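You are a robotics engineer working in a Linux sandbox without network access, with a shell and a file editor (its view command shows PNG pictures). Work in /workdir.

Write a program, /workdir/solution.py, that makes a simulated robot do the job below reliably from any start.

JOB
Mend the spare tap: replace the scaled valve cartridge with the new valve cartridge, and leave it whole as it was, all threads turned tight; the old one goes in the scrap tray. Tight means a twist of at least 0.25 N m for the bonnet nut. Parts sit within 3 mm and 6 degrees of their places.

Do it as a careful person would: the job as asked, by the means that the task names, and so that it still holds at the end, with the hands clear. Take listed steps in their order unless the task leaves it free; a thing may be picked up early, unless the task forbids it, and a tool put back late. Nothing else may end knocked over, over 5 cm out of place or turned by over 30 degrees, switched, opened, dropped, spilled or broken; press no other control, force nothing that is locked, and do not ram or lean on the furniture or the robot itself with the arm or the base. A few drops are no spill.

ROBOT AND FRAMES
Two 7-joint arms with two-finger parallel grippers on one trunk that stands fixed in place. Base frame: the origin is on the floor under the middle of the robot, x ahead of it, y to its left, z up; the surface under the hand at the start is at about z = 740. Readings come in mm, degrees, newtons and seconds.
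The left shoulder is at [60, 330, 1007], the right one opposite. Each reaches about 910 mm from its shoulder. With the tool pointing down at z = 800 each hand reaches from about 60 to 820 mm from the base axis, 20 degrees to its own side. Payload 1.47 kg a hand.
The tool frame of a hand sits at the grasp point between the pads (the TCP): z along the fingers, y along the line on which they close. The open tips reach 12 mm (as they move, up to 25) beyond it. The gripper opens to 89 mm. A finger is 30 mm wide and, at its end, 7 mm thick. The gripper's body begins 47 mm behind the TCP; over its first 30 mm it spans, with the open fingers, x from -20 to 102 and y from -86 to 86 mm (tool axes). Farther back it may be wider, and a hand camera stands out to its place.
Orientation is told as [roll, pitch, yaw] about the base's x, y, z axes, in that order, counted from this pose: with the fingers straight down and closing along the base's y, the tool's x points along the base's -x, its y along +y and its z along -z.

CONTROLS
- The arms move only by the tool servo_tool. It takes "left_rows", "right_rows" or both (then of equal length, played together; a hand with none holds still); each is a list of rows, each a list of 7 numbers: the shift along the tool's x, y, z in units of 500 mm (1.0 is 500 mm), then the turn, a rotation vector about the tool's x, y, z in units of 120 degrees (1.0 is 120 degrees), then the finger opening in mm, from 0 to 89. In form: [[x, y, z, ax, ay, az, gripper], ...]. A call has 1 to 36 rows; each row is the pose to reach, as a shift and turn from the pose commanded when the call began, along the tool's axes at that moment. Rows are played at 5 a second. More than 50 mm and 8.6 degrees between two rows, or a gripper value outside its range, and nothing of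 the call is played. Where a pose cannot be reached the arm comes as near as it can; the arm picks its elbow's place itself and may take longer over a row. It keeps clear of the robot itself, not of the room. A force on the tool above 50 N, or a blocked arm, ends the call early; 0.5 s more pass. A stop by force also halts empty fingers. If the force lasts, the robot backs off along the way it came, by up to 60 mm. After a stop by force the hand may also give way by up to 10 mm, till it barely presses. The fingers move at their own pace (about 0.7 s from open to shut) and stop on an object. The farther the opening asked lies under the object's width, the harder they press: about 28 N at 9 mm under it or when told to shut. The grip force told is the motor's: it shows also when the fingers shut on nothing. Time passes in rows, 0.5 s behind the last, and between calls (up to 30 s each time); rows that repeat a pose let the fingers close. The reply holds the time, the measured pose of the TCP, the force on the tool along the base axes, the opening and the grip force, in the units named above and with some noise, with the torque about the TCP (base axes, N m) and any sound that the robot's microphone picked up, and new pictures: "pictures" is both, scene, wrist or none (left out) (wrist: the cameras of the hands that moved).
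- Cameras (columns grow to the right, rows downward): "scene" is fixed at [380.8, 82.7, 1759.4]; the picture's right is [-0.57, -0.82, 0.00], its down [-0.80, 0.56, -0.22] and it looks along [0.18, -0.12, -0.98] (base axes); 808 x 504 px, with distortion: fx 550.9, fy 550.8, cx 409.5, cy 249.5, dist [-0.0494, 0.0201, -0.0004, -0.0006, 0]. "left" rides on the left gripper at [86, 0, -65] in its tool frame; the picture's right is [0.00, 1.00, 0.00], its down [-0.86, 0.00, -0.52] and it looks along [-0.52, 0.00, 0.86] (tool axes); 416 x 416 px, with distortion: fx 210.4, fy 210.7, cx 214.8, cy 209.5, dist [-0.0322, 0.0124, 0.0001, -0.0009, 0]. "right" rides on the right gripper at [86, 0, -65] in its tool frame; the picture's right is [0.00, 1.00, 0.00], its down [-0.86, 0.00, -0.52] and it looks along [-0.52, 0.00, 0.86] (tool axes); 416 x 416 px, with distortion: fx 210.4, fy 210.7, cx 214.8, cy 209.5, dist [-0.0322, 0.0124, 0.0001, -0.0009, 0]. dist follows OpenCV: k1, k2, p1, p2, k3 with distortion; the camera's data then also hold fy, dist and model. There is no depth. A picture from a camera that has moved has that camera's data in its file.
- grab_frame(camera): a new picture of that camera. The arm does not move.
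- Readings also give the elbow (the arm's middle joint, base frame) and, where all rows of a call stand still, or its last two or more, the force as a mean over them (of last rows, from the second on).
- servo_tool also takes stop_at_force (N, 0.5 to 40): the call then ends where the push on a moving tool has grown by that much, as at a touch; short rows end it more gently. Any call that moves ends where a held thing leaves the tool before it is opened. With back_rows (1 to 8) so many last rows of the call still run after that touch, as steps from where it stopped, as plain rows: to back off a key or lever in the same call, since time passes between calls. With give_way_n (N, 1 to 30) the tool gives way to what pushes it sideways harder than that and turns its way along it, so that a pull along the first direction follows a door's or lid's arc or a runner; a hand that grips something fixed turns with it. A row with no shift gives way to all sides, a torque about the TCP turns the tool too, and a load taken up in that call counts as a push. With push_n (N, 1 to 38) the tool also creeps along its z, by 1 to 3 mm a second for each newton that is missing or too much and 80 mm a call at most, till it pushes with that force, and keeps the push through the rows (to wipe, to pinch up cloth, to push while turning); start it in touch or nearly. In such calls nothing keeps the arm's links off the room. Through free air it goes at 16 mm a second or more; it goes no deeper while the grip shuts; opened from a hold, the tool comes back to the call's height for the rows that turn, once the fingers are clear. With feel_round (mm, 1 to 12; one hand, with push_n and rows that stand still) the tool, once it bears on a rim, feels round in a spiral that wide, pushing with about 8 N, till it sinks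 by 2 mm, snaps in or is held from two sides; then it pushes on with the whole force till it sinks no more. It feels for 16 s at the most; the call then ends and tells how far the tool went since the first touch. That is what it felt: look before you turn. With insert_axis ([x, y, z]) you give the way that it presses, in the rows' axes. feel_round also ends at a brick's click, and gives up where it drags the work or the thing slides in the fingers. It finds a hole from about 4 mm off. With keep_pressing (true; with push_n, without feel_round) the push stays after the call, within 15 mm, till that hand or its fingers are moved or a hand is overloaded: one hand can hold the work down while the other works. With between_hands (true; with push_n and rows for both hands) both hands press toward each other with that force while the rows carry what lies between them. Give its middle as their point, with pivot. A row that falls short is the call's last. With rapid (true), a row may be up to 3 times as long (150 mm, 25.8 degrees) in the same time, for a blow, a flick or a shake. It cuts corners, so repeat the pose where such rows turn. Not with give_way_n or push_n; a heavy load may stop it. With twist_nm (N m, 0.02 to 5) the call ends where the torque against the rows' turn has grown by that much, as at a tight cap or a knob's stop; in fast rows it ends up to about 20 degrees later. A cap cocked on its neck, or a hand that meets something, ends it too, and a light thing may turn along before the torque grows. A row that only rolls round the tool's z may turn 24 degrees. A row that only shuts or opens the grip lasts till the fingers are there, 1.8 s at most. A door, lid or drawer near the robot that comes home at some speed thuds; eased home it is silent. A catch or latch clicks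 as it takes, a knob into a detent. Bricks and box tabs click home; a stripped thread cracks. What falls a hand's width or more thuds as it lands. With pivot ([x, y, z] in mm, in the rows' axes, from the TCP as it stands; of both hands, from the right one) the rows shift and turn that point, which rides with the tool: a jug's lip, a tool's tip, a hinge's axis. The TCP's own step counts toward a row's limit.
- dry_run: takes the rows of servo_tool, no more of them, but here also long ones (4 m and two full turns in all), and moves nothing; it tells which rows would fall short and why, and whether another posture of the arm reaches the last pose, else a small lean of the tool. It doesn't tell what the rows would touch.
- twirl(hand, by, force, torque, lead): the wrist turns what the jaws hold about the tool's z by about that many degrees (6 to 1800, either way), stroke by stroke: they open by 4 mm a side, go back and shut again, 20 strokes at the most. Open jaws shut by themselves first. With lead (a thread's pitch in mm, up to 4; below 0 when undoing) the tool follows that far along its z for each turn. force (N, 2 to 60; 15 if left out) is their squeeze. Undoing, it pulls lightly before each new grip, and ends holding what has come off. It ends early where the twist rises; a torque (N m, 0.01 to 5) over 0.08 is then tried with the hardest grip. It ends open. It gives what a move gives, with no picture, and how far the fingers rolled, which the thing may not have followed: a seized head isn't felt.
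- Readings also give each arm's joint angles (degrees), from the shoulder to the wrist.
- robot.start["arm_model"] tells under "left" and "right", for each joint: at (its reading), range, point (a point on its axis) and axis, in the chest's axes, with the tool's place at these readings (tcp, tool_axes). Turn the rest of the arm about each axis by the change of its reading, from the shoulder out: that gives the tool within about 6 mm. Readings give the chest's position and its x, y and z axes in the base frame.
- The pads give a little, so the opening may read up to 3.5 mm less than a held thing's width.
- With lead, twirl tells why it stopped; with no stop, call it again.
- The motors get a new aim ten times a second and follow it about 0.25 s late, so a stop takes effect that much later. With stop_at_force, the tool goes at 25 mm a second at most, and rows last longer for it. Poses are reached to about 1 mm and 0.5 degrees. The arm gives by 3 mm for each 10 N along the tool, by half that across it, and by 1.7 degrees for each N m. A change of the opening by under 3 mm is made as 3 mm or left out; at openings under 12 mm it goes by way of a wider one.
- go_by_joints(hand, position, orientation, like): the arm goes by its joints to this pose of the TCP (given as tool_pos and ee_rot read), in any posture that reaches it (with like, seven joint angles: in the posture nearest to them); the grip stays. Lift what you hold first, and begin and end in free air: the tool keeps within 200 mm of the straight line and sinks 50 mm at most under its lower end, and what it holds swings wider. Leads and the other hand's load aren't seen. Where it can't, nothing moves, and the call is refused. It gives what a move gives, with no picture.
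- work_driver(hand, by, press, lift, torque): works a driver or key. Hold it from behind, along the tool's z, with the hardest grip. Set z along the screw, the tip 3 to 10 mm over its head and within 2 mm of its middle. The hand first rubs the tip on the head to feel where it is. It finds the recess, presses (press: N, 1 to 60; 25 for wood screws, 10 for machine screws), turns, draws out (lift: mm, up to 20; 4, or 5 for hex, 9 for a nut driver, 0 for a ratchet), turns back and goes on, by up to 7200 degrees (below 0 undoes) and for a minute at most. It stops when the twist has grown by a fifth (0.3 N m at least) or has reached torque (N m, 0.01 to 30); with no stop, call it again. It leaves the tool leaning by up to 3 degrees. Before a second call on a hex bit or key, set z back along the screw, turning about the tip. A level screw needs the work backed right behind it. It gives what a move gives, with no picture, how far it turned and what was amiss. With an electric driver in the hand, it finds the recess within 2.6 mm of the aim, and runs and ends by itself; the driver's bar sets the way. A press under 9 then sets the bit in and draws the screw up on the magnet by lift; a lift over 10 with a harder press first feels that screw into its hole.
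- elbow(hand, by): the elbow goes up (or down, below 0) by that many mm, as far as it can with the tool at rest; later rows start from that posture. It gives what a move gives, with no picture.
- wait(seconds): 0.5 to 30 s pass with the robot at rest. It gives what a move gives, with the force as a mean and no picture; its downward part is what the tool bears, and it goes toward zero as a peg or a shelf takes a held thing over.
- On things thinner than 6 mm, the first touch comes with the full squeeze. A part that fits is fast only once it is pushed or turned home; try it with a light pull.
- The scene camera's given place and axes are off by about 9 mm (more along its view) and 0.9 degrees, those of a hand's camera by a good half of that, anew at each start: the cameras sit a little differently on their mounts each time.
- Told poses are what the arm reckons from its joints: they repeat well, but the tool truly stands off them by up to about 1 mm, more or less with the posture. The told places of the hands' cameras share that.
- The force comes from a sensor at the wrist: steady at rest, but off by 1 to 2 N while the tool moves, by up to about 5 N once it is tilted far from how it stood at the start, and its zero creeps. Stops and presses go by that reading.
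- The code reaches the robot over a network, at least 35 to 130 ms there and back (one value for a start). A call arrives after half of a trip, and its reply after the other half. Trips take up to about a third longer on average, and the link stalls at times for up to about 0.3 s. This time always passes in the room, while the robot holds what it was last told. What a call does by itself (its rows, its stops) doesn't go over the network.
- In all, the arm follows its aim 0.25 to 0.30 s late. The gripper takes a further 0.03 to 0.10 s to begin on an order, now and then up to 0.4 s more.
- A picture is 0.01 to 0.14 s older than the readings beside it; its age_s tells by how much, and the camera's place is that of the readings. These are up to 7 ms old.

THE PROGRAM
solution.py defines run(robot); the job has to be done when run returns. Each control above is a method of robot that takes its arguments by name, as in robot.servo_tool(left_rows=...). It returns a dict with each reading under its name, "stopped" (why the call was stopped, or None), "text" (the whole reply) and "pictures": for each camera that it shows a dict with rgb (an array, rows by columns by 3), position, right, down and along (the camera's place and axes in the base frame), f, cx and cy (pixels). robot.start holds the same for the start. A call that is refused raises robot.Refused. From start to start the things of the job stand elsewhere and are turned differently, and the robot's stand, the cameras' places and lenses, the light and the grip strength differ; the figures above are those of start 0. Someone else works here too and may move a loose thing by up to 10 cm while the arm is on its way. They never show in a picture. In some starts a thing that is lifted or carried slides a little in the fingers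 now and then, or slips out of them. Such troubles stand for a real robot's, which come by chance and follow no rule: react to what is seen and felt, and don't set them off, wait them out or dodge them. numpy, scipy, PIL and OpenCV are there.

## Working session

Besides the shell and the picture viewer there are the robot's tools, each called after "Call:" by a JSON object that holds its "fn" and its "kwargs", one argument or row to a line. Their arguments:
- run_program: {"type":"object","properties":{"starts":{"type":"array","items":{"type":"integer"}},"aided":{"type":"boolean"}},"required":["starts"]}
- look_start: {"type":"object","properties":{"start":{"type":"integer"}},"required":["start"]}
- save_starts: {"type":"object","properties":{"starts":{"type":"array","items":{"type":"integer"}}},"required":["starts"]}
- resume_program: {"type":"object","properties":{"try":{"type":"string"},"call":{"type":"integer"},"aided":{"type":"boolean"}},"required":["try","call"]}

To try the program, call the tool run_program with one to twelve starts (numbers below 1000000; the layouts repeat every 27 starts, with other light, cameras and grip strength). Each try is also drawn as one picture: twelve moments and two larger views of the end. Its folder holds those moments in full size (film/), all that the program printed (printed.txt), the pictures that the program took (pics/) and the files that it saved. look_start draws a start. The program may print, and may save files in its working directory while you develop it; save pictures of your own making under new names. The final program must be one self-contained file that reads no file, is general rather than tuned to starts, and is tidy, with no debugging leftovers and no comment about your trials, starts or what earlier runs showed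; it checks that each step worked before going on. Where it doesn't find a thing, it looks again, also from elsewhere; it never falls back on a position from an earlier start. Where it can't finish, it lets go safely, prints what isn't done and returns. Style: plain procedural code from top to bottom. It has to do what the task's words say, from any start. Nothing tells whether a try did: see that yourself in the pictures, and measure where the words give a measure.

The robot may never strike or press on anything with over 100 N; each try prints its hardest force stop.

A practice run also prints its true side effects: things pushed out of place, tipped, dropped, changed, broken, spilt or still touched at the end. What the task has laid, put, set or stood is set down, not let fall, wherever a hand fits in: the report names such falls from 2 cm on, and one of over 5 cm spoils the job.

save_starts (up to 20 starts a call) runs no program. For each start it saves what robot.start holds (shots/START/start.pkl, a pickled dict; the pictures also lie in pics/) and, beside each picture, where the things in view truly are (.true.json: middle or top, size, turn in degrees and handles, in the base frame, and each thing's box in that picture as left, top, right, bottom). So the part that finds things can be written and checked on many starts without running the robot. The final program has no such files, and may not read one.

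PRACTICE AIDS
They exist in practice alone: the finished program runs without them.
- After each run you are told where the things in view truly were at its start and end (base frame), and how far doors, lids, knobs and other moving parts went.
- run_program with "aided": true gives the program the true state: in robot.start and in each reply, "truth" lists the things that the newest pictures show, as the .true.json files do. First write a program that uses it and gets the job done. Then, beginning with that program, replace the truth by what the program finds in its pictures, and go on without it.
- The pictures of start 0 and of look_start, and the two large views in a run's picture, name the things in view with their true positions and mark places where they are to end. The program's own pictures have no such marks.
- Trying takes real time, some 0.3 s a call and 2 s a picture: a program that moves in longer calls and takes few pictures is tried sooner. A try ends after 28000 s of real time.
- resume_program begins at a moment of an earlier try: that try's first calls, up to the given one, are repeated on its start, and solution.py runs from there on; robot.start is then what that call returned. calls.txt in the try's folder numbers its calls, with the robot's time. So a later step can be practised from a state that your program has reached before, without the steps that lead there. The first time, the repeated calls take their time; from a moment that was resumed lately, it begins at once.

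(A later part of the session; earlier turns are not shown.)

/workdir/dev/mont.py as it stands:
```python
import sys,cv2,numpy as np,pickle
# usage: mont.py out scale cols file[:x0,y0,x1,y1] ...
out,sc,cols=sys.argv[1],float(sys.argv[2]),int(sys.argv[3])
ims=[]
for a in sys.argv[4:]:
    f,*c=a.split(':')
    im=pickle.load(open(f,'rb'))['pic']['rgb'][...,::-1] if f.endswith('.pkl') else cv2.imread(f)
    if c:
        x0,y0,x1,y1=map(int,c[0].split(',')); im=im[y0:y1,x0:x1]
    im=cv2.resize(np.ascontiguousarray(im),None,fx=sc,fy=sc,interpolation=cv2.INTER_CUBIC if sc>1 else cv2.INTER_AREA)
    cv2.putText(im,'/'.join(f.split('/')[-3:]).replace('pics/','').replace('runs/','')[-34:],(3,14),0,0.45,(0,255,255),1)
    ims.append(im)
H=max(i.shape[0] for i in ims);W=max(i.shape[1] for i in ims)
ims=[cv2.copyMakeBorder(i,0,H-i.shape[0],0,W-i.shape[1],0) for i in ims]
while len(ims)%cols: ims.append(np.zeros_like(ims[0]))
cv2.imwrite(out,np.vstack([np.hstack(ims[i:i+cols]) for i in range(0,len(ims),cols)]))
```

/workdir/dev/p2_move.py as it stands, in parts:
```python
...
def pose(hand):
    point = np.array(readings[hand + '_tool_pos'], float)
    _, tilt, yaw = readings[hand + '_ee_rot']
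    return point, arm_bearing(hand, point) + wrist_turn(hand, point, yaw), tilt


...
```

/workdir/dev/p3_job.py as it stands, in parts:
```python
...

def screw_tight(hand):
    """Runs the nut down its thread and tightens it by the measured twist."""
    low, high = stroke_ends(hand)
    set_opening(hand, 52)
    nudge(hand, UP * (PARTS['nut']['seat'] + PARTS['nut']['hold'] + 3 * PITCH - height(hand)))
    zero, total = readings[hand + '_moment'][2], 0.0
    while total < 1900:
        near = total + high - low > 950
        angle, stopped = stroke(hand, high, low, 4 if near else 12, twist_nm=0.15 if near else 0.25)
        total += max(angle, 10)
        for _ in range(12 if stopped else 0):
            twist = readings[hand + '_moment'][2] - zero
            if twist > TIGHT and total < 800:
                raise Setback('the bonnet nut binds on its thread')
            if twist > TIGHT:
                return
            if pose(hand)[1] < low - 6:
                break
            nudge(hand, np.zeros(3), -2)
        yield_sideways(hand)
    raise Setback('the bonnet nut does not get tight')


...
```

View /workdir/runs/017_start0/film.png

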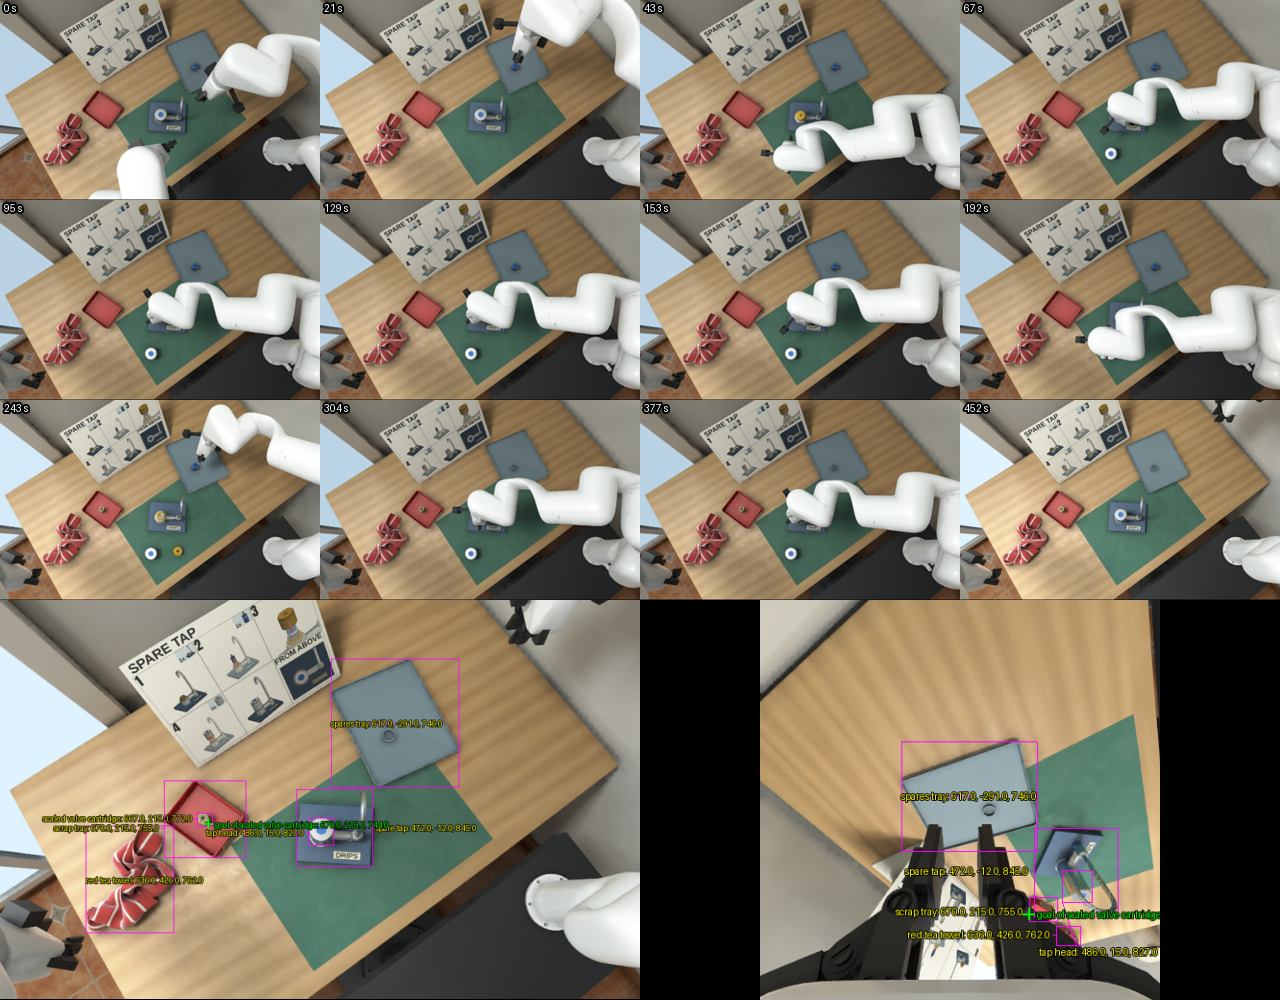

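```bash
cd /workdir; cat > dev/show.sh <<'E'
#!/bin/bash
# usage: show.sh run from to
sed -n "$2,$3p" /workdir/runs/$1/printed.txt | sed -e 's/stopped in row \([0-9]*\) ([a-z]* hand): the force on the tool changed by as much as was asked.*/STOP(f) r\1/' -e 's/; the commanded pose.*//' | cut -c1-${4:-190}
E
chmod +x dev/show.sh; dev/show.sh 017_start11 114 160; grep -h "plate" runs/017_start11/printed.txt | cut -c1-120 | head -20; dev/show.sh 017_start2 198 222; python3 dev/mont.py view/m.png 1 3 runs/017_start11/032*.pkl runs/017_start11/028*.pkl runs/017_start11/025*.pkl runs/017_start0/027*.pkl runs/017_start0/015*.pkl runs/017_start0/028*.pkl
```

```text
Done: unscrew the bonnet nut.
#110 t180 l take_off/extract/set_opening 460.7 40.6 829.8 | 0.1 -0.4 -78.8 |F -0.3 0.3 0.0 |M -0.04 -0.03 0.02 |w 49.6 0.0  
#111 t182 l visit_tap/travel/move 586.3 135.1 900.0 | 0.0 -0.1 -109.0 |F 0.1 0.2 -0.1 |M -0.03 0.02 0.01 |w 49.6 0.0  J11 21 10 101 -4 58 94 
   FIT pic10 extract/visit_tap/see_tap plate 1.30 [677.7  31.6 752. ] up 1.0 head -108 axis err [ 0.8 -1.2] yaw err 0.6
#113 t184 l extract/visit_tap/move 683.7 60.3 899.7 | -0.1 0.0 -108.3 |F -0.3 0.8 0.3 |M -0.12 -0.02 0.02 |w 49.6 0.2  
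   FIT pic11 extract/visit_tap/see_tap plate 1.45 [676.2  31.6 752. ] up 1.0 head -109 axis err [-0.4 -1.2] yaw err 0.1
#115 t185 l take_off/extract/move 683.0 60.4 900.6 | 0.1 0.5 -108.8 |F 0.0 0.3 0.0 |M -0.04 0.01 0.01 |w 49.6 0.0  
#116 t186 l take_off/extract/move 682.1 60.6 900.1 | 0.0 -0.2 -108.8 |F -0.4 -0.2 0.4 |M 0.04 -0.04 0.01 |w 49.6 0.1  
#117 t189 l extract/lower/nudge 682.0 60.7 839.9 | -0.1 -0.2 -108.8 |F -0.1 0.1 0.2 |M -0.01 0.02 0.01 |w 49.6 0.1  
#118 t190 l extract/take_hold/set_opening 682.4 60.6 840.8 | 0.0 -0.2 -108.8 |F 0.1 0.2 0.3 |M -0.06 -0.09 0.02 |w 24.8 28.2  
#119 t191 l pull/yield_sideways/nudge 682.4 60.6 840.8 | 0.0 -0.2 -108.8 |F 1.5 -0.9 -3.6 |M 0.0 -0.07 0.03 |w 24.8 28.3  
#120 t192 l pull/yield_sideways/nudge 682.2 60.7 841.3 | -0.1 -0.2 -108.8 |F 0.6 -0.3 -7.6 |M -0.03 -0.01 0.01 |w 24.8 27.5  
#121 t193 l pull/yield_sideways/nudge 682.8 60.4 843.9 | -0.1 -0.2 -108.8 |F -1.2 1.0 -7.9 |M -0.02 0.06 0.01 |w 24.8 28.0  
#122 t194 l pull/yield_sideways/nudge 683.1 60.2 845.8 | 0.0 -0.2 -108.8 |F 0.2 0.3 -8.1 |M -0.04 0.08 0.0 |w 24.8 27.5  
#123 t195 l pull/yield_sideways/nudge 683.1 60.5 848.1 | -0.1 -0.2 -108.8 |F 0.0 0.1 -8.0 |M 0.0 0.08 0.01 |w 24.8 28.0  
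#124 t196 l pull/yield_sideways/nudge 682.8 60.4 849.4 | 0.0 -0.2 -108.8 |F -0.2 0.2 -8.1 |M -0.03 0.03 0.01 |w 24.8 28.3  
#125 t198 l pull/yield_sideways/nudge 683.0 60.7 851.9 | 0.0 -0.2 -108.8 |F -0.3 0.3 -8.0 |M -0.02 0.03 0.01 |w 24.8 28.0  
#126 t199 l pull/yield_sideways/nudge 683.0 60.5 854.0 | 0.0 -0.2 -108.8 |F -0.4 0.2 -8.3 |M -0.01 0.01 0.01 |w 24.8 27.8  
#127 t200 l pull/yield_sideways/nudge 683.5 60.4 861.8 | 0.1 -0.2 -108.8 |F -1.0 0.7 -4.0 |M -0.02 0.06 0.01 |w 24.8 28.2  
#128 t202 l extract/pull/nudge 683.3 60.5 849.1 | 0.2 -0.2 -108.8 |F -6.4 3.0 12.7 |M 0.07 0.32 0.01 |w 24.8 27.5  
Setback: the part does not come off the tap.
#129 t204 l let_go/set_opening 683.4 60.5 849.2 | 0.0 -0.2 -108.8 |F -0.1 0.4 0.3 |M -0.06 0.01 0.01 |w 44.4 0.0  
#130 t205 l let_go/leave_tap/nudge 682.8 60.8 886.4 | 0.0 -0.2 -108.8 |F 0.0 0.3 0.2 |M -0.04 0.02 0.01 |w 44.4 0.2  
#131 t207 l let_go/leave_tap/move 587.0 135.0 900.0 | 0.0 -0.2 -108.8 |F 0.3 0.4 0.3 |M -0.07 0.04 0.0 |w 44.8 0.0  
#132 t209 l take_off/extract/set_opening 586.2 135.5 900.5 | 0.0 -0.2 -108.8 |F 0.1 0.4 -0.1 |M -0.06 0.03 0.0 |w 49.6 0.1  
   FIT pic12 extract/visit_tap/see_tap plate 1.31 [677.   32.2 752. ] up 1.0 head -109 axis err [ 0.4 -0.6] yaw err 0.1
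#134 t211 l extract/visit_tap/move 683.4 61.0 899.7 | -0.3 0.3 -109.2 |F 0.0 0.2 0.3 |M -0.04 0.02 0.0 |w 49.6 0.1  
   FIT pic13 extract/visit_tap/see_tap plate 1.46 [677.  32. 752.] up 1.0 head -109 axis err [ 0.3 -0.8] yaw err 0.4
#136 t212 l take_off/extract/move 683.3 60.7 899.7 | 0.3 -0.2 -108.7 |F 0.4 0.3 0.5 |M -0.03 0.08 0.01 |w 49.6 0.0  
#137 t215 l extract/lower/nudge 683.3 60.4 840.4 | 0.2 -0.3 -108.7 |F 0.2 0.3 0.1 |M -0.05 0.04 0.01 |w 49.6 0.1  
#138 t217 l extract/take_hold/set_opening 682.9 60.5 840.9 | 0.2 -0.3 -108.7 |F 0.2 0.2 0.1 |M -0.08 -0.05 0.01 |w 24.8 28.2  
#139 t218 l pull/yield_sideways/nudge 682.9 60.6 840.9 | 0.1 -0.4 -108.8 |F 0.2 -1.9 -4.0 |M -0.08 0.04 0.01 |w 24.8 27.6  
#140 t219 l pull/yield_sideways/nudge 683.0 60.6 841.1 | 0.1 -0.4 -108.7 |F 1.2 -1.9 -7.2 |M -0.14 -0.03 0.0 |w 24.8 28.2  
#141 t220 l pull/yield_sideways/nudge 683.3 60.6 843.1 | -0.1 -0.3 -108.7 |F -1.8 0.6 -8.6 |M -0.02 0.06 0.02 |w 24.8 28.0  
#142 t221 l pull/yield_sideways/nudge 683.3 60.0 846.7 | 0.2 -0.3 -108.7 |F 0.0 1.5 -7.4 |M -0.02 0.02 0.01 |w 24.8 27.9  
#143 t222 l pull/yield_sideways/nudge 683.1 60.0 847.7 | 0.1 -0.3 -108.7 |F 0.1 0.4 -8.1 |M -0.03 0.02 0.0 |w 24.8 27.8  
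#144 t224 l pull/yield_sideways/nudge 683.2 60.4 853.4 | 0.2 -0.3 -108.7 |F -1.6 1.5 -2.4 |M -0.03 0.09 -0.01 |w 24.8 28.0  
#145 t225 l take_off/extract/nudge 682.9 60.2 899.8 | 0.2 -0.3 -108.7 |F 0.2 -0.2 -0.2 |M 0.03 0.04 0.02 |w 24.8 27.6  
#146 t226 l take_off/leave_tap/nudge 682.9 60.4 899.5 | 0.2 -0.3 -108.7 |F 0.1 0.2 -0.4 |M -0.03 0.02 0.01 |w 24.8 27.6  
#147 t228 l take_off/leave_tap/move 586.5 134.8 900.2 | 0.0 0.3 -108.6 |F 0.0 0.5 0.1 |M -0.08 0.01 0.01 |w 24.8 28.0  
#148 t230 l set_down/travel/move 500.8 -80.4 829.3 | -0.1 -0.2 -108.4 |F -0.2 0.3 0.0 |M -0.04 -0.02 0.0 |w 24.8 27.8  J32 34 12 93 -8 53 119 
#149 t233 l set_down/lower/nudge 501.1 -80.3 780.2 | 0.0 -0.3 -108.4 |F 0.4 0.5 1.0 |M -0.07 0.04 0.01 |w 24.8 28.1  
#150 t234 l park/set_down/set_opening 501.1 -80.3 779.5 | 0.0 -0.3 -108.4 |F 0.2 0.2 0.2 |M -0.03 0.05 0.01 |w 49.6 0.1  
#151 t236 l park/set_down/nudge 500.9 -80.6 845.1 | 0.0 -0.3 -108.4 |F 0.0 0.4 0.0 |M -0.06 0.01 0.01 |w 49.6 0.0  
   FIT pic14 park/set_down/recheck old 1.58 [501.  -79.3 768.1] up 1.0 head -75 err [-0.  -0.3  0.1] truth tilt 0 yaw -109.0
Done: pull the old cartridge out.
#153 t241 l pick/travel/move 501.2 -79.4 842.2 | -0.2 30.2 137.1 |F -0.2 0.1 0.2 |M -0.01 0.0 0.01 |w 49.6 0.2  J15 24 23 121 -45 8 35 
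   FIT pic4 extract/visit_tap/see_tap plate 1.28 [678.3  31.7 752. ] up 1.0 head -108 axis err [-0.   0.1] yaw err 0.9
   FIT pic5 extract/visit_tap/see_tap plate 1.45 [676.1  31.2 752. ] up 1.0 head -108 axis err [-2.1 -0.5] yaw err 0.5
   FIT pic7 extract/visit_tap/see_tap plate 1.30 [677.9  31.8 752. ] up 1.0 head -108 axis err [ 1.  -0.9] yaw err 0.8
   FIT pic8 extract/visit_tap/see_tap plate 1.53 [676.2  32.  752. ] up 1.0 head -109 axis err [-0.4 -0.8] yaw err 0.2
   FIT pic10 extract/visit_tap/see_tap plate 1.30 [677.7  31.6 752. ] up 1.0 head -108 axis err [ 0.8 -1.2] yaw err 0.6
   FIT pic11 extract/visit_tap/see_tap plate 1.45 [676.2  31.6 752. ] up 1.0 head -109 axis err [-0.4 -1.2] yaw err 0.1
   FIT pic12 extract/visit_tap/see_tap plate 1.31 [677.   32.2 752. ] up 1.0 head -109 axis err [ 0.4 -0.6] yaw err 0.1
   FIT pic13 extract/visit_tap/see_tap plate 1.46 [677.  32. 752.] up 1.0 head -109 axis err [ 0.3 -0.8] yaw err 0.4
   FIT pic24 put_on/visit_tap/see_tap plate 1.16 [678.4  31.8 752. ] up 1.0 head -108 axis err [ 1.6 -0.9] yaw err 0.7
   FIT pic25 put_on/visit_tap/see_tap plate 1.37 [676.6  31.1 752. ] up 1.0 head -109 axis err [-0.  -1.7] yaw err 0.0
   FIT pic28 put_on/visit_tap/see_tap plate 1.09 [677.4  33.  752. ] up 1.0 head -108 axis err [0.6 0.2] yaw err 0.5
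   FIT pic29 put_on/visit_tap/see_tap plate 1.21 [676.7  31.5 752. ] up 1.0 head -108 axis err [-0.3 -1.3] yaw err 0.9
   FIT pic32 put_on/visit_tap/see_tap plate 0.90 [677.7  32.5 752. ] up 1.0 head -109 axis err [ 1.1 -0.3] yaw err 0.3
   FIT pic32 put_on/visit_tap/see_tap plate 0.90 [677.7  32.5 752. ] up 1.0 head -109 axis err [ 1.1 -0.3] yaw err 0.3
   FIT pic37 put_on/visit_tap/see_tap plate 0.93 [678.5  32.1 752. ] up 1.0 head -108 axis err [ 1.5 -0.7] yaw err 0.8
   FIT pic37 put_on/visit_tap/see_tap plate 0.93 [678.5  32.1 752. ] up 1.0 head -108 axis err [ 1.5 -0.7] yaw err 0.8
   FIT pic42 put_on/visit_tap/see_tap plate 0.95 [678.3  31.8 752. ] up 1.0 head -108 axis err [ 1.3 -0.9] yaw err 1.0
   FIT pic42 put_on/visit_tap/see_tap plate 0.95 [678.3  31.8 752. ] up 1.0 head -108 axis err [ 1.3 -0.9] yaw err 1.0
   FIT pic47 put_on/visit_tap/see_tap plate 0.96 [678.5  31.9 752. ] up 1.0 head -108 axis err [ 1.4 -0.9] yaw err 1.0
   FIT pic47 put_on/visit_tap/see_tap plate 0.96 [678.5  31.9 752. ] up 1.0 head -108 axis err [ 1.4 -0.9] yaw err 1.0
Done: put the new cartridge in.
#190 t283 r fetch/pick/set_opening 662.4 -145.0 899.8 | 0.0 0.0 -133.4 |F 0.0 0.3 -0.2 |M -0.05 0.0 0.01 |w 59.9 0.1  
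#191 t284 r pick/travel/move 631.0 -152.7 899.1 | 0.0 0.1 -133.3 |F 0.1 0.3 0.1 |M -0.04 0.01 0.0 |w 59.9 0.1  J-121 -41 124 88 35 69 -50 
#192 t287 r pick/travel/move 461.0 -159.4 831.3 | 0.0 0.0 -133.4 |F 0.1 0.2 0.1 |M -0.04 0.01 0.01 |w 59.9 0.1  J-85 -19 107 133 27 43 -44 
   FIT pic21 fetch/pick/recheck nut 0.46 [ 502.7 -123.3  754.6] up 1.0 head -133 err [-22.3  -9.3   0.6] truth tilt 0 yaw -106.0
Setback: the bonnet nut is not where it was.
#194 t288 r let_go/nudge 460.7 -158.8 850.4 | 0.0 0.0 -133.4 |F 0.1 0.2 -0.1 |M -0.04 0.01 0.0 |w 59.9 0.1  
#195 t289 r likely_places/view_of/set_opening 460.7 -158.7 850.4 | 0.0 0.0 -133.4 |F 0.2 0.2 -0.1 |M -0.03 0.03 0.0 |w 88.8 0.0  
#196 t291 r view_of/travel/move 497.6 -154.7 981.0 | 0.1 0.3 -171.8 |F 0.1 0.2 0.1 |M -0.04 0.0 0.01 |w 88.8 0.1  J-72 -22 84 114 24 69 -5 
#198 t292 r view_of/travel/move 517.2 -112.7 878.4 | 0.1 -0.2 -169.8 |F 0.2 0.4 0.2 |M -0.06 0.02 0.01 |w 88.8 0.0  J-92 -32 109 114 35 59 -9 
#200 t297 r view_of/travel/move 527.3 -106.7 879.3 | 0.1 -0.1 70.0 |F 0.1 0.5 0.0 |M -0.07 0.0 0.01 |w 88.8 0.0  J-88 -53 95 109 55 74 99 
   FIT pic24 fetch/locate/study nut 1.24 [ 525.5 -113.7  754.5] up 1.0 head 0 err [0.5 0.3 0.5] truth tilt 0 yaw -106.0
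   FIT pic24 fetch/locate/study nut 0.82 [ 526.9 -116.6  760. ] up 0.0 head -45 err [ 1.9 -2.6  6. ] truth tilt 0 yaw -106.0
   FIT pic24 fetch/locate/study nut 1.08 [ 525.9 -113.3  754.5] up -1.0 head 0 err [0.9 0.7 0.5] truth tilt 0 yaw -106.0
#202 t299 r fetch/pick/set_opening 527.2 -106.6 879.3 | 0.2 -0.1 70.1 |F -0.1 0.4 0.2 |M -0.07 -0.02 0.01 |w 59.9 0.0  
#203 t304 r pick/travel/move 526.5 -108.7 879.3 | 0.0 0.0 -140.4 |F -0.3 0.6 -0.1 |M -0.08 -0.04 0.01 |w 59.9 0.2  J-97 -29 116 112 31 57 -35 
#204 t307 r pick/travel/move 525.7 -109.1 879.6 | 0.0 -0.2 -42.9 |F 0.0 0.4 0.2 |M -0.05 0.0 0.0 |w 59.9 0.1  J-111 -20 133 113 17 53 -124 
#205 t308 r pick/travel/move 526.3 -114.9 830.8 | -0.1 0.1 -43.8 |F 0.1 0.0 0.2 |M 0.0 0.01 0.01 |w 59.9 0.0  J-113 -25 135 116 23 47 -128 
   FIT pic25 fetch/pick/recheck nut 1.48 [ 524.4 -114.8  754.5] up 1.0 head 0 err [-0.6 -0.8  0.5] truth tilt 0 yaw -106.0
#207 t309 r fetch/pick/move 523.8 -114.5 830.8 | -0.1 0.0 -43.3 |F -0.1 0.3 0.1 |M -0.04 -0.03 0.01 |w 59.9 0.1  
#208 t313 r pick/lower/nudge 524.1 -114.5 765.7 | -0.1 0.1 -43.3 |F 0.0 0.2 0.3 |M -0.03 0.0 0.01 |w 59.9 0.0  
   FIT pic26 fetch/pick/recheck nut 1.42 [ 524.5 -113.6  754.5] up 1.0 head 0 err [-0.5  0.4  0.5] truth tilt 0 yaw -106.0
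#210 t314 r fetch/pick/move 524.5 -113.0 765.8 | -0.1 0.0 -43.3 |F -0.2 0.4 0.1 |M -0.07 -0.04 0.01 |w 59.9 0.0  
#211 t315 r pick/take_hold/set_opening 524.6 -113.2 765.9 | 0.3 0.0 -43.3 |F 0.4 0.7 0.1 |M -0.06 0.03 0.01 |w 40.0 27.7  
#212 t317 r fetch/pick/nudge 524.0 -113.3 811.6 | 0.4 0.0 -43.3 |F 0.2 0.3 -1.1 |M -0.05 0.03 0.0 |w 40.0 27.8  
```

View /workdir/view/m.png

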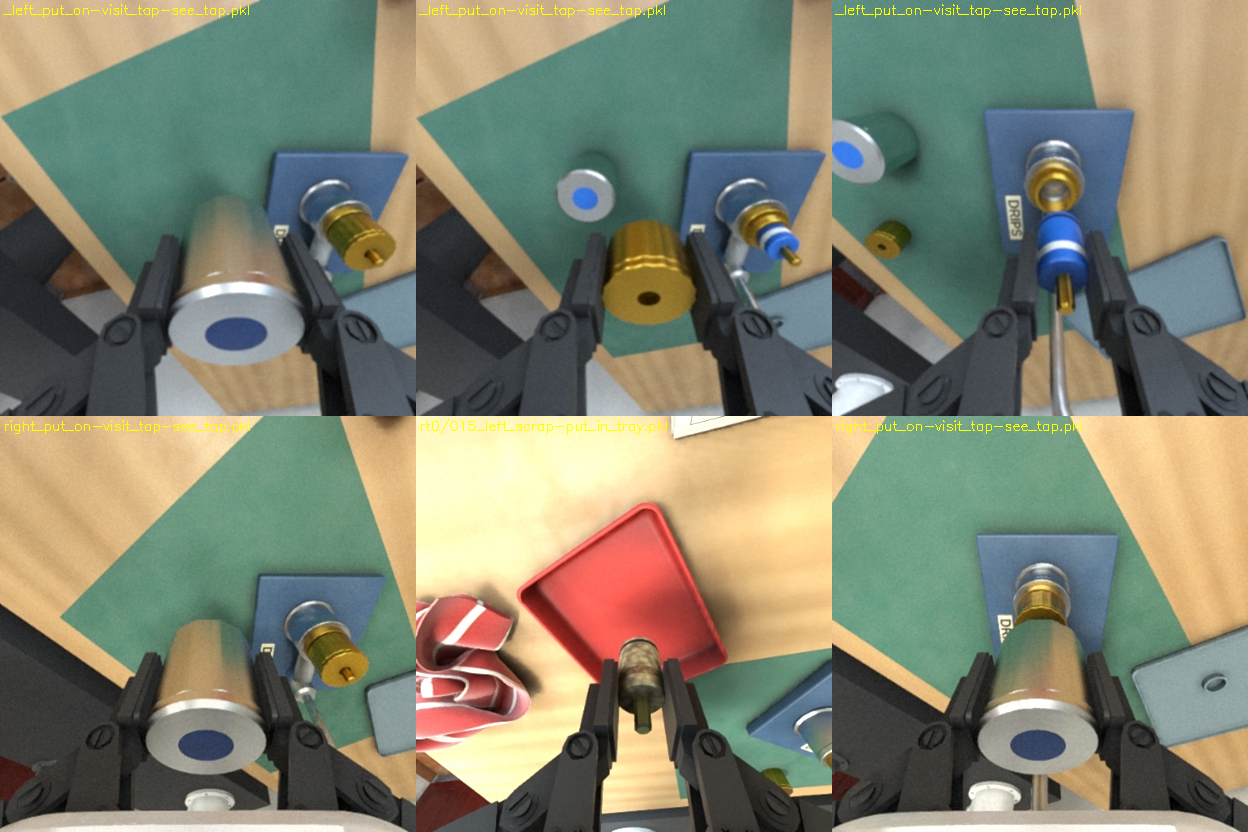

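```bash
cd /workdir; dev/show.sh 017_start0 180 275 150 | cut -d' ' -f1,3- | sed -e 's/screw_tight/st/' -e 's/put_on.//' | awk 'NR<22 || (NR>33 && NR<52) || NR>68'
```

```text
#173 r visit_tap/move 486.9 15.1 900.4 | 0.0 -0.1 -128.0 |F 0.1 0.3 -0.6 |M -0.03 0.03 0.0 |w 24.8 27.5  
  FIT pic20 visit_tap/see_tap plate 1.31 [469.9 -11.9 752. ] up 1.0 head -128 axis err [ 0.9 -1.8] yaw err 0.0
  FIT pic20 check_hold new 1.33 [487.1  15.3 878.5] up 1.0 head 52 err [ 1.1  0.3 -0.5] truth tilt 0 yaw 80.0
#175 r lower_onto_tap/move 487.3 13.1 900.4 | 0.0 -0.1 -127.9 |F 0.2 0.0 -0.7 |M -0.02 0.03 0.0 |w 24.8 28.0  
#176 r lower_onto_tap/move 485.8 14.0 898.9 | 0.0 0.4 -128.0 |F 0.6 -0.1 -0.3 |M 0.01 0.09 0.01 |w 24.8 27.8  
#177 r lower_onto_tap/move 486.3 14.1 900.3 | 0.0 -0.1 -128.0 |F 0.1 -0.2 -0.3 |M 0.03 0.01 0.01 |w 24.8 28.0  
#178 r lower_onto_tap/lower/nudge 486.4 14.5 841.0 | 0.0 -0.1 -128.0 |F 0.5 -0.1 0.1 |M 0.05 0.02 0.0 |w 24.8 28.0  STOP(f) r3
#179 r lower_onto_tap/lower/nudge 486.4 14.5 841.1 | 0.0 -0.1 -128.0 |F 0.2 -0.4 0.1 |M 0.05 0.03 0.0 |w 24.8 28.2  STOP(f) r2
#180 r press_home/set_opening 486.4 14.5 841.0 | 0.0 -0.1 -128.0 |F 0.3 -0.3 -0.1 |M 0.03 0.05 0.0 |w 49.7 0.1  
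#181 r press_home/move 486.2 13.9 883.5 | 0.0 -0.1 -128.0 |F 0.3 -0.1 -0.2 |M 0.01 0.04 0.0 |w 49.7 0.1  
#182 r press_home/set_opening 486.3 14.0 883.5 | 0.0 -0.1 -128.0 |F 0.2 0.0 0.0 |M 0.01 0.03 0.0 |w 0.0 22.6  
#183 r press_home/lower/nudge 486.7 13.9 872.0 | 0.0 -0.1 -128.0 |F 0.2 0.0 0.5 |M 0.0 0.07 0.0 |w 0.0 21.8  STOP(f) r2
#184 r press_home/lower/nudge 487.1 14.3 872.0 | 0.0 -0.1 -128.0 |F 0.3 0.2 0.3 |M -0.04 0.04 0.01 |w 0.0 22.8  STOP(f) r2
#185 r press_home/yield_sideways/nudge 487.4 15.1 872.1 | 0.0 0.1 -128.0 |F -0.4 0.2 3.5 |M -0.02 0.02 0.01 |w 0.0 22.3  
#186 r press_home/yield_sideways/nudge 487.7 15.6 872.2 | 0.1 0.2 -128.0 |F -0.7 0.0 7.9 |M 0.0 0.06 0.01 |w 0.0 22.0  
#187 r press_home/yield_sideways/nudge 488.4 16.0 872.0 | 0.1 0.3 -128.0 |F -1.5 -1.4 11.4 |M 0.0 0.13 0.01 |w 0.0 22.3  
#188 r press_home/yield_sideways/nudge 488.3 15.9 872.0 | 0.2 0.5 -127.9 |F -2.0 -1.2 15.0 |M 0.01 0.11 0.0 |w 0.0 22.0  
#189 r press_home/nudge 487.2 15.3 872.3 | 0.1 0.3 -127.9 |F 0.8 1.2 4.5 |M 0.08 0.02 0.01 |w 0.0 22.1  
#190 r leave_tap/nudge 486.8 14.7 897.5 | 0.0 0.0 -128.0 |F 0.1 -0.2 -0.3 |M 0.03 0.02 0.01 |w 0.0 22.4  
#191 r leave_tap/move 420.9 115.5 899.2 | 0.1 -0.2 -128.1 |F 0.8 0.0 -0.1 |M -0.02 0.11 0.01 |w 0.0 22.8  
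Done: the new cartridge in.
#204 r fetch/pick/nudge 321.4 40.5 811.5 | -0.4 0.0 -157.9 |F 0.2 -0.3 -0.8 |M 0.04 0.03 0.0 |w 38.9 27.5  
#205 r visit_tap/travel/move 420.1 116.1 899.0 | 0.1 -0.3 -128.0 |F -0.1 -0.5 -1.4 |M 0.07 -0.03 0.01 |w 38.9 28.1  J31 25 23 97 -11 60 6 
  FIT pic23 visit_tap/see_tap plate 1.21 [471.6 -11.3 752. ] up 1.0 head -128 axis err [ 2.6 -1.1] yaw err 0.0
#207 r visit_tap/move 488.8 15.6 900.7 | 0.1 0.3 -127.6 |F 0.1 -0.4 -0.6 |M 0.05 0.02 0.0 |w 38.9 28.2  
  FIT pic24 visit_tap/see_tap plate 1.18 [470.5 -11.5 752. ] up 1.0 head -128 axis err [ 1.6 -1.4] yaw err -0.2
  FIT pic24 check_hold nut 1.73 [489.2  16.1 888.6] up 1.0 head 169 err [ 2.2  1.1 -0.4] truth tilt 1 yaw -23.0
#209 r lower_onto_tap/move 486.5 12.3 899.2 | 0.2 -0.4 -128.4 |F 0.3 -0.3 -1.2 |M 0.04 0.05 0.0 |w 38.9 27.9  
#210 r lower_onto_tap/move 487.0 14.9 900.0 | -0.4 0.2 -128.4 |F 0.4 -0.5 -0.6 |M 0.07 0.07 0.01 |w 38.9 27.7  
#211 r lower_onto_tap/move 487.2 13.6 901.0 | 0.2 0.2 -128.4 |F 0.1 -0.4 -1.1 |M 0.05 0.01 0.01 |w 38.9 27.8  
#212 r lower_onto_tap/move 486.0 14.3 899.3 | 0.1 0.2 -127.8 |F 0.4 -0.1 -0.9 |M 0.01 0.06 0.0 |w 38.9 28.2  
#213 r lower_onto_tap/move 486.9 13.3 899.7 | -0.4 -0.4 -128.4 |F -0.1 -0.1 -0.8 |M 0.0 -0.01 0.0 |w 38.9 27.7  
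#214 r lower_onto_tap/lower/nudge 488.0 13.4 841.1 | -0.3 -0.3 -128.3 |F 0.5 -0.2 0.3 |M 0.1 0.01 0.01 |w 38.9 27.9  STOP(f) r2
#215 r lower_onto_tap/lower/nudge 488.6 13.6 841.2 | -0.3 -0.3 -128.4 |F 1.3 -0.3 0.0 |M 0.13 0.08 0.0 |w 38.9 27.6  STOP(f) r1
#216 r lower_onto_tap/nudge 487.1 15.4 837.4 | -0.3 -0.4 -128.4 |F 0.4 -0.6 1.4 |M 0.08 -0.01 0.01 |w 38.5 27.8  the right tool went since
#217 r lower_onto_tap/lower/nudge 487.1 15.4 837.4 | -0.3 -0.4 -128.4 |F 0.3 -0.3 1.0 |M 0.09 -0.03 -0.01 |w 38.5 27.7  STOP(f) r2
#218 r st/set_opening 487.1 15.4 837.4 | -0.3 -0.5 -128.4 |F 0.0 -0.5 0.5 |M 0.06 0.0 0.01 |w 51.8 0.1  
#219 r st/nudge 487.1 15.4 837.4 | -0.3 -0.5 -128.4 |F 0.1 -0.5 0.6 |M 0.07 0.01 0.01 |w 51.8 0.0  
#220 r st/stroke 486.6 15.8 836.8 | -0.1 -0.4 -76.1 |F -1.0 -0.8 1.0 |M 0.02 0.1 -0.01 |w 39.6 28.3  
#238 r st/stroke 486.7 14.9 834.4 | -0.2 -1.7 -76.4 |F -0.1 -0.3 0.6 |M 0.14 -0.28 0.04 |w 40.0 27.8  
#239 r st/stroke 486.6 14.9 834.0 | -0.3 -1.7 179.8 |F -0.2 -0.5 0.4 |M 0.22 -0.09 0.01 |w 40.0 27.6  
#240 r st/yield_sideways/nudge 486.6 14.9 834.0 | -0.3 -1.7 180.0 |F -0.9 -1.1 1.2 |M 0.22 -0.09 -0.04 |w 40.0 27.8  
#241 r st/stroke 486.5 15.6 833.7 | -0.2 -1.8 -76.3 |F 1.3 0.7 0.4 |M 0.18 -0.09 -0.03 |w 39.2 27.5  
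#242 r st/stroke 487.4 14.9 833.5 | -0.3 -1.9 179.3 |F 1.3 -2.1 1.6 |M -0.18 0.11 -0.03 |w 39.2 27.9  
#243 r st/yield_sideways/nudge 487.4 14.9 833.5 | -0.2 -2.0 179.6 |F 0.9 0.0 0.7 |M -0.42 0.1 0.01 |w 39.2 28.0  
#244 r st/stroke 487.0 14.8 833.8 | -0.2 -2.1 -76.3 |F -0.6 -0.4 0.3 |M 0.2 -0.38 0.0 |w 40.0 27.6  
#245 r st/stroke 486.3 14.9 833.3 | -0.3 -2.1 179.9 |F -1.6 0.6 0.1 |M 0.12 0.1 0.02 |w 40.0 28.1  
#246 r st/yield_sideways/nudge 486.3 14.9 833.3 | -0.3 -2.1 179.9 |F -1.0 0.1 0.0 |M 0.01 -0.07 0.0 |w 40.0 28.3  
#247 r st/stroke 486.7 15.0 833.3 | -0.5 -2.1 -76.1 |F 1.7 0.9 0.2 |M -0.03 0.02 -0.03 |w 38.9 27.4  
#248 r st/stroke 486.4 14.9 832.9 | -0.5 -1.9 179.8 |F 1.0 1.3 0.3 |M -0.09 -0.03 0.04 |w 38.9 28.1  
#249 r st/yield_sideways/nudge 486.4 14.9 832.9 | -0.4 -1.9 179.8 |F -1.0 -0.9 1.9 |M 0.02 0.12 -0.03 |w 38.9 28.1  
#250 r st/stroke 486.5 15.3 833.0 | -0.2 -1.8 -76.4 |F 0.8 0.7 0.3 |M 0.08 -0.06 -0.02 |w 40.0 27.8  
#251 r st/stroke 486.7 15.3 832.8 | -0.2 -1.8 -116.6 |F -0.5 -0.3 0.1 |M -0.09 -0.23 -0.14 |w 40.0 28.0  stopped in row 12 (right
#252 r st/nudge 486.7 15.3 832.8 | -0.2 -1.8 -118.2 |F 0.2 -0.4 0.3 |M 0.03 -0.01 0.08 |w 40.0 27.8  
#253 r st/nudge 486.6 15.1 832.8 | -0.1 -1.8 -119.8 |F -0.3 -0.5 0.4 |M 0.13 0.02 0.32 |w 40.0 28.5  
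#254 r st/nudge 486.5 15.0 832.9 | -0.1 -1.8 -121.9 |F -0.7 -1.3 0.5 |M 0.08 0.07 0.26 |w 40.0 27.8  
#255 r st/nudge 486.8 15.7 832.9 | -0.1 -1.8 -124.0 |F 0.3 -0.3 0.7 |M 0.03 -0.01 0.35 |w 39.6 27.9  
#256 r st/nudge 486.5 15.3 832.9 | 0.0 -1.8 -125.8 |F -1.0 -1.7 0.5 |M -0.03 -0.1 0.13 |w 39.6 28.1  
#257 r st/nudge 487.0 15.8 832.9 | -0.1 -1.8 -128.2 |F 1.5 0.8 0.5 |M 0.11 0.1 0.21 |w 39.6 28.0  
#258 r st/nudge 486.6 15.3 833.0 | 0.0 -1.8 -130.2 |F -0.9 -0.7 0.7 |M 0.0 -0.14 0.08 |w 39.2 28.2  
#259 r st/nudge 486.4 14.5 833.1 | 0.0 -1.9 -132.2 |F -1.6 -1.1 0.5 |M -0.05 -0.14 0.05 |w 38.9 28.1  
#260 r st/nudge 486.8 15.0 833.1 | 0.0 -1.9 -133.9 |F -1.9 -2.0 1.1 |M -0.12 -0.05 0.19 |w 38.9 27.6  
#261 r st/nudge 486.9 15.5 833.2 | 0.0 -1.9 -135.4 |F 0.8 0.2 0.3 |M 0.09 -0.07 0.4 |w 38.9 28.2  
#262 r set_opening 487.0 15.5 833.3 | 0.0 -1.9 -136.5 |F 0.2 0.1 0.3 |M -0.02 0.03 0.01 |w 60.1 0.1  
#263 r leave_tap/nudge 486.7 14.7 899.8 | 0.0 -1.9 -136.5 |F -0.5 -0.2 0.3 |M 0.03 -0.07 0.01 |w 60.1 0.1  
#264 r leave_tap/move 422.0 116.6 899.8 | -0.3 0.1 -128.2 |F 0.6 -0.3 -0.2 |M 0.04 0.07 0.01 |w 60.1 0.1  
Done: the bonnet nut on tight.
```

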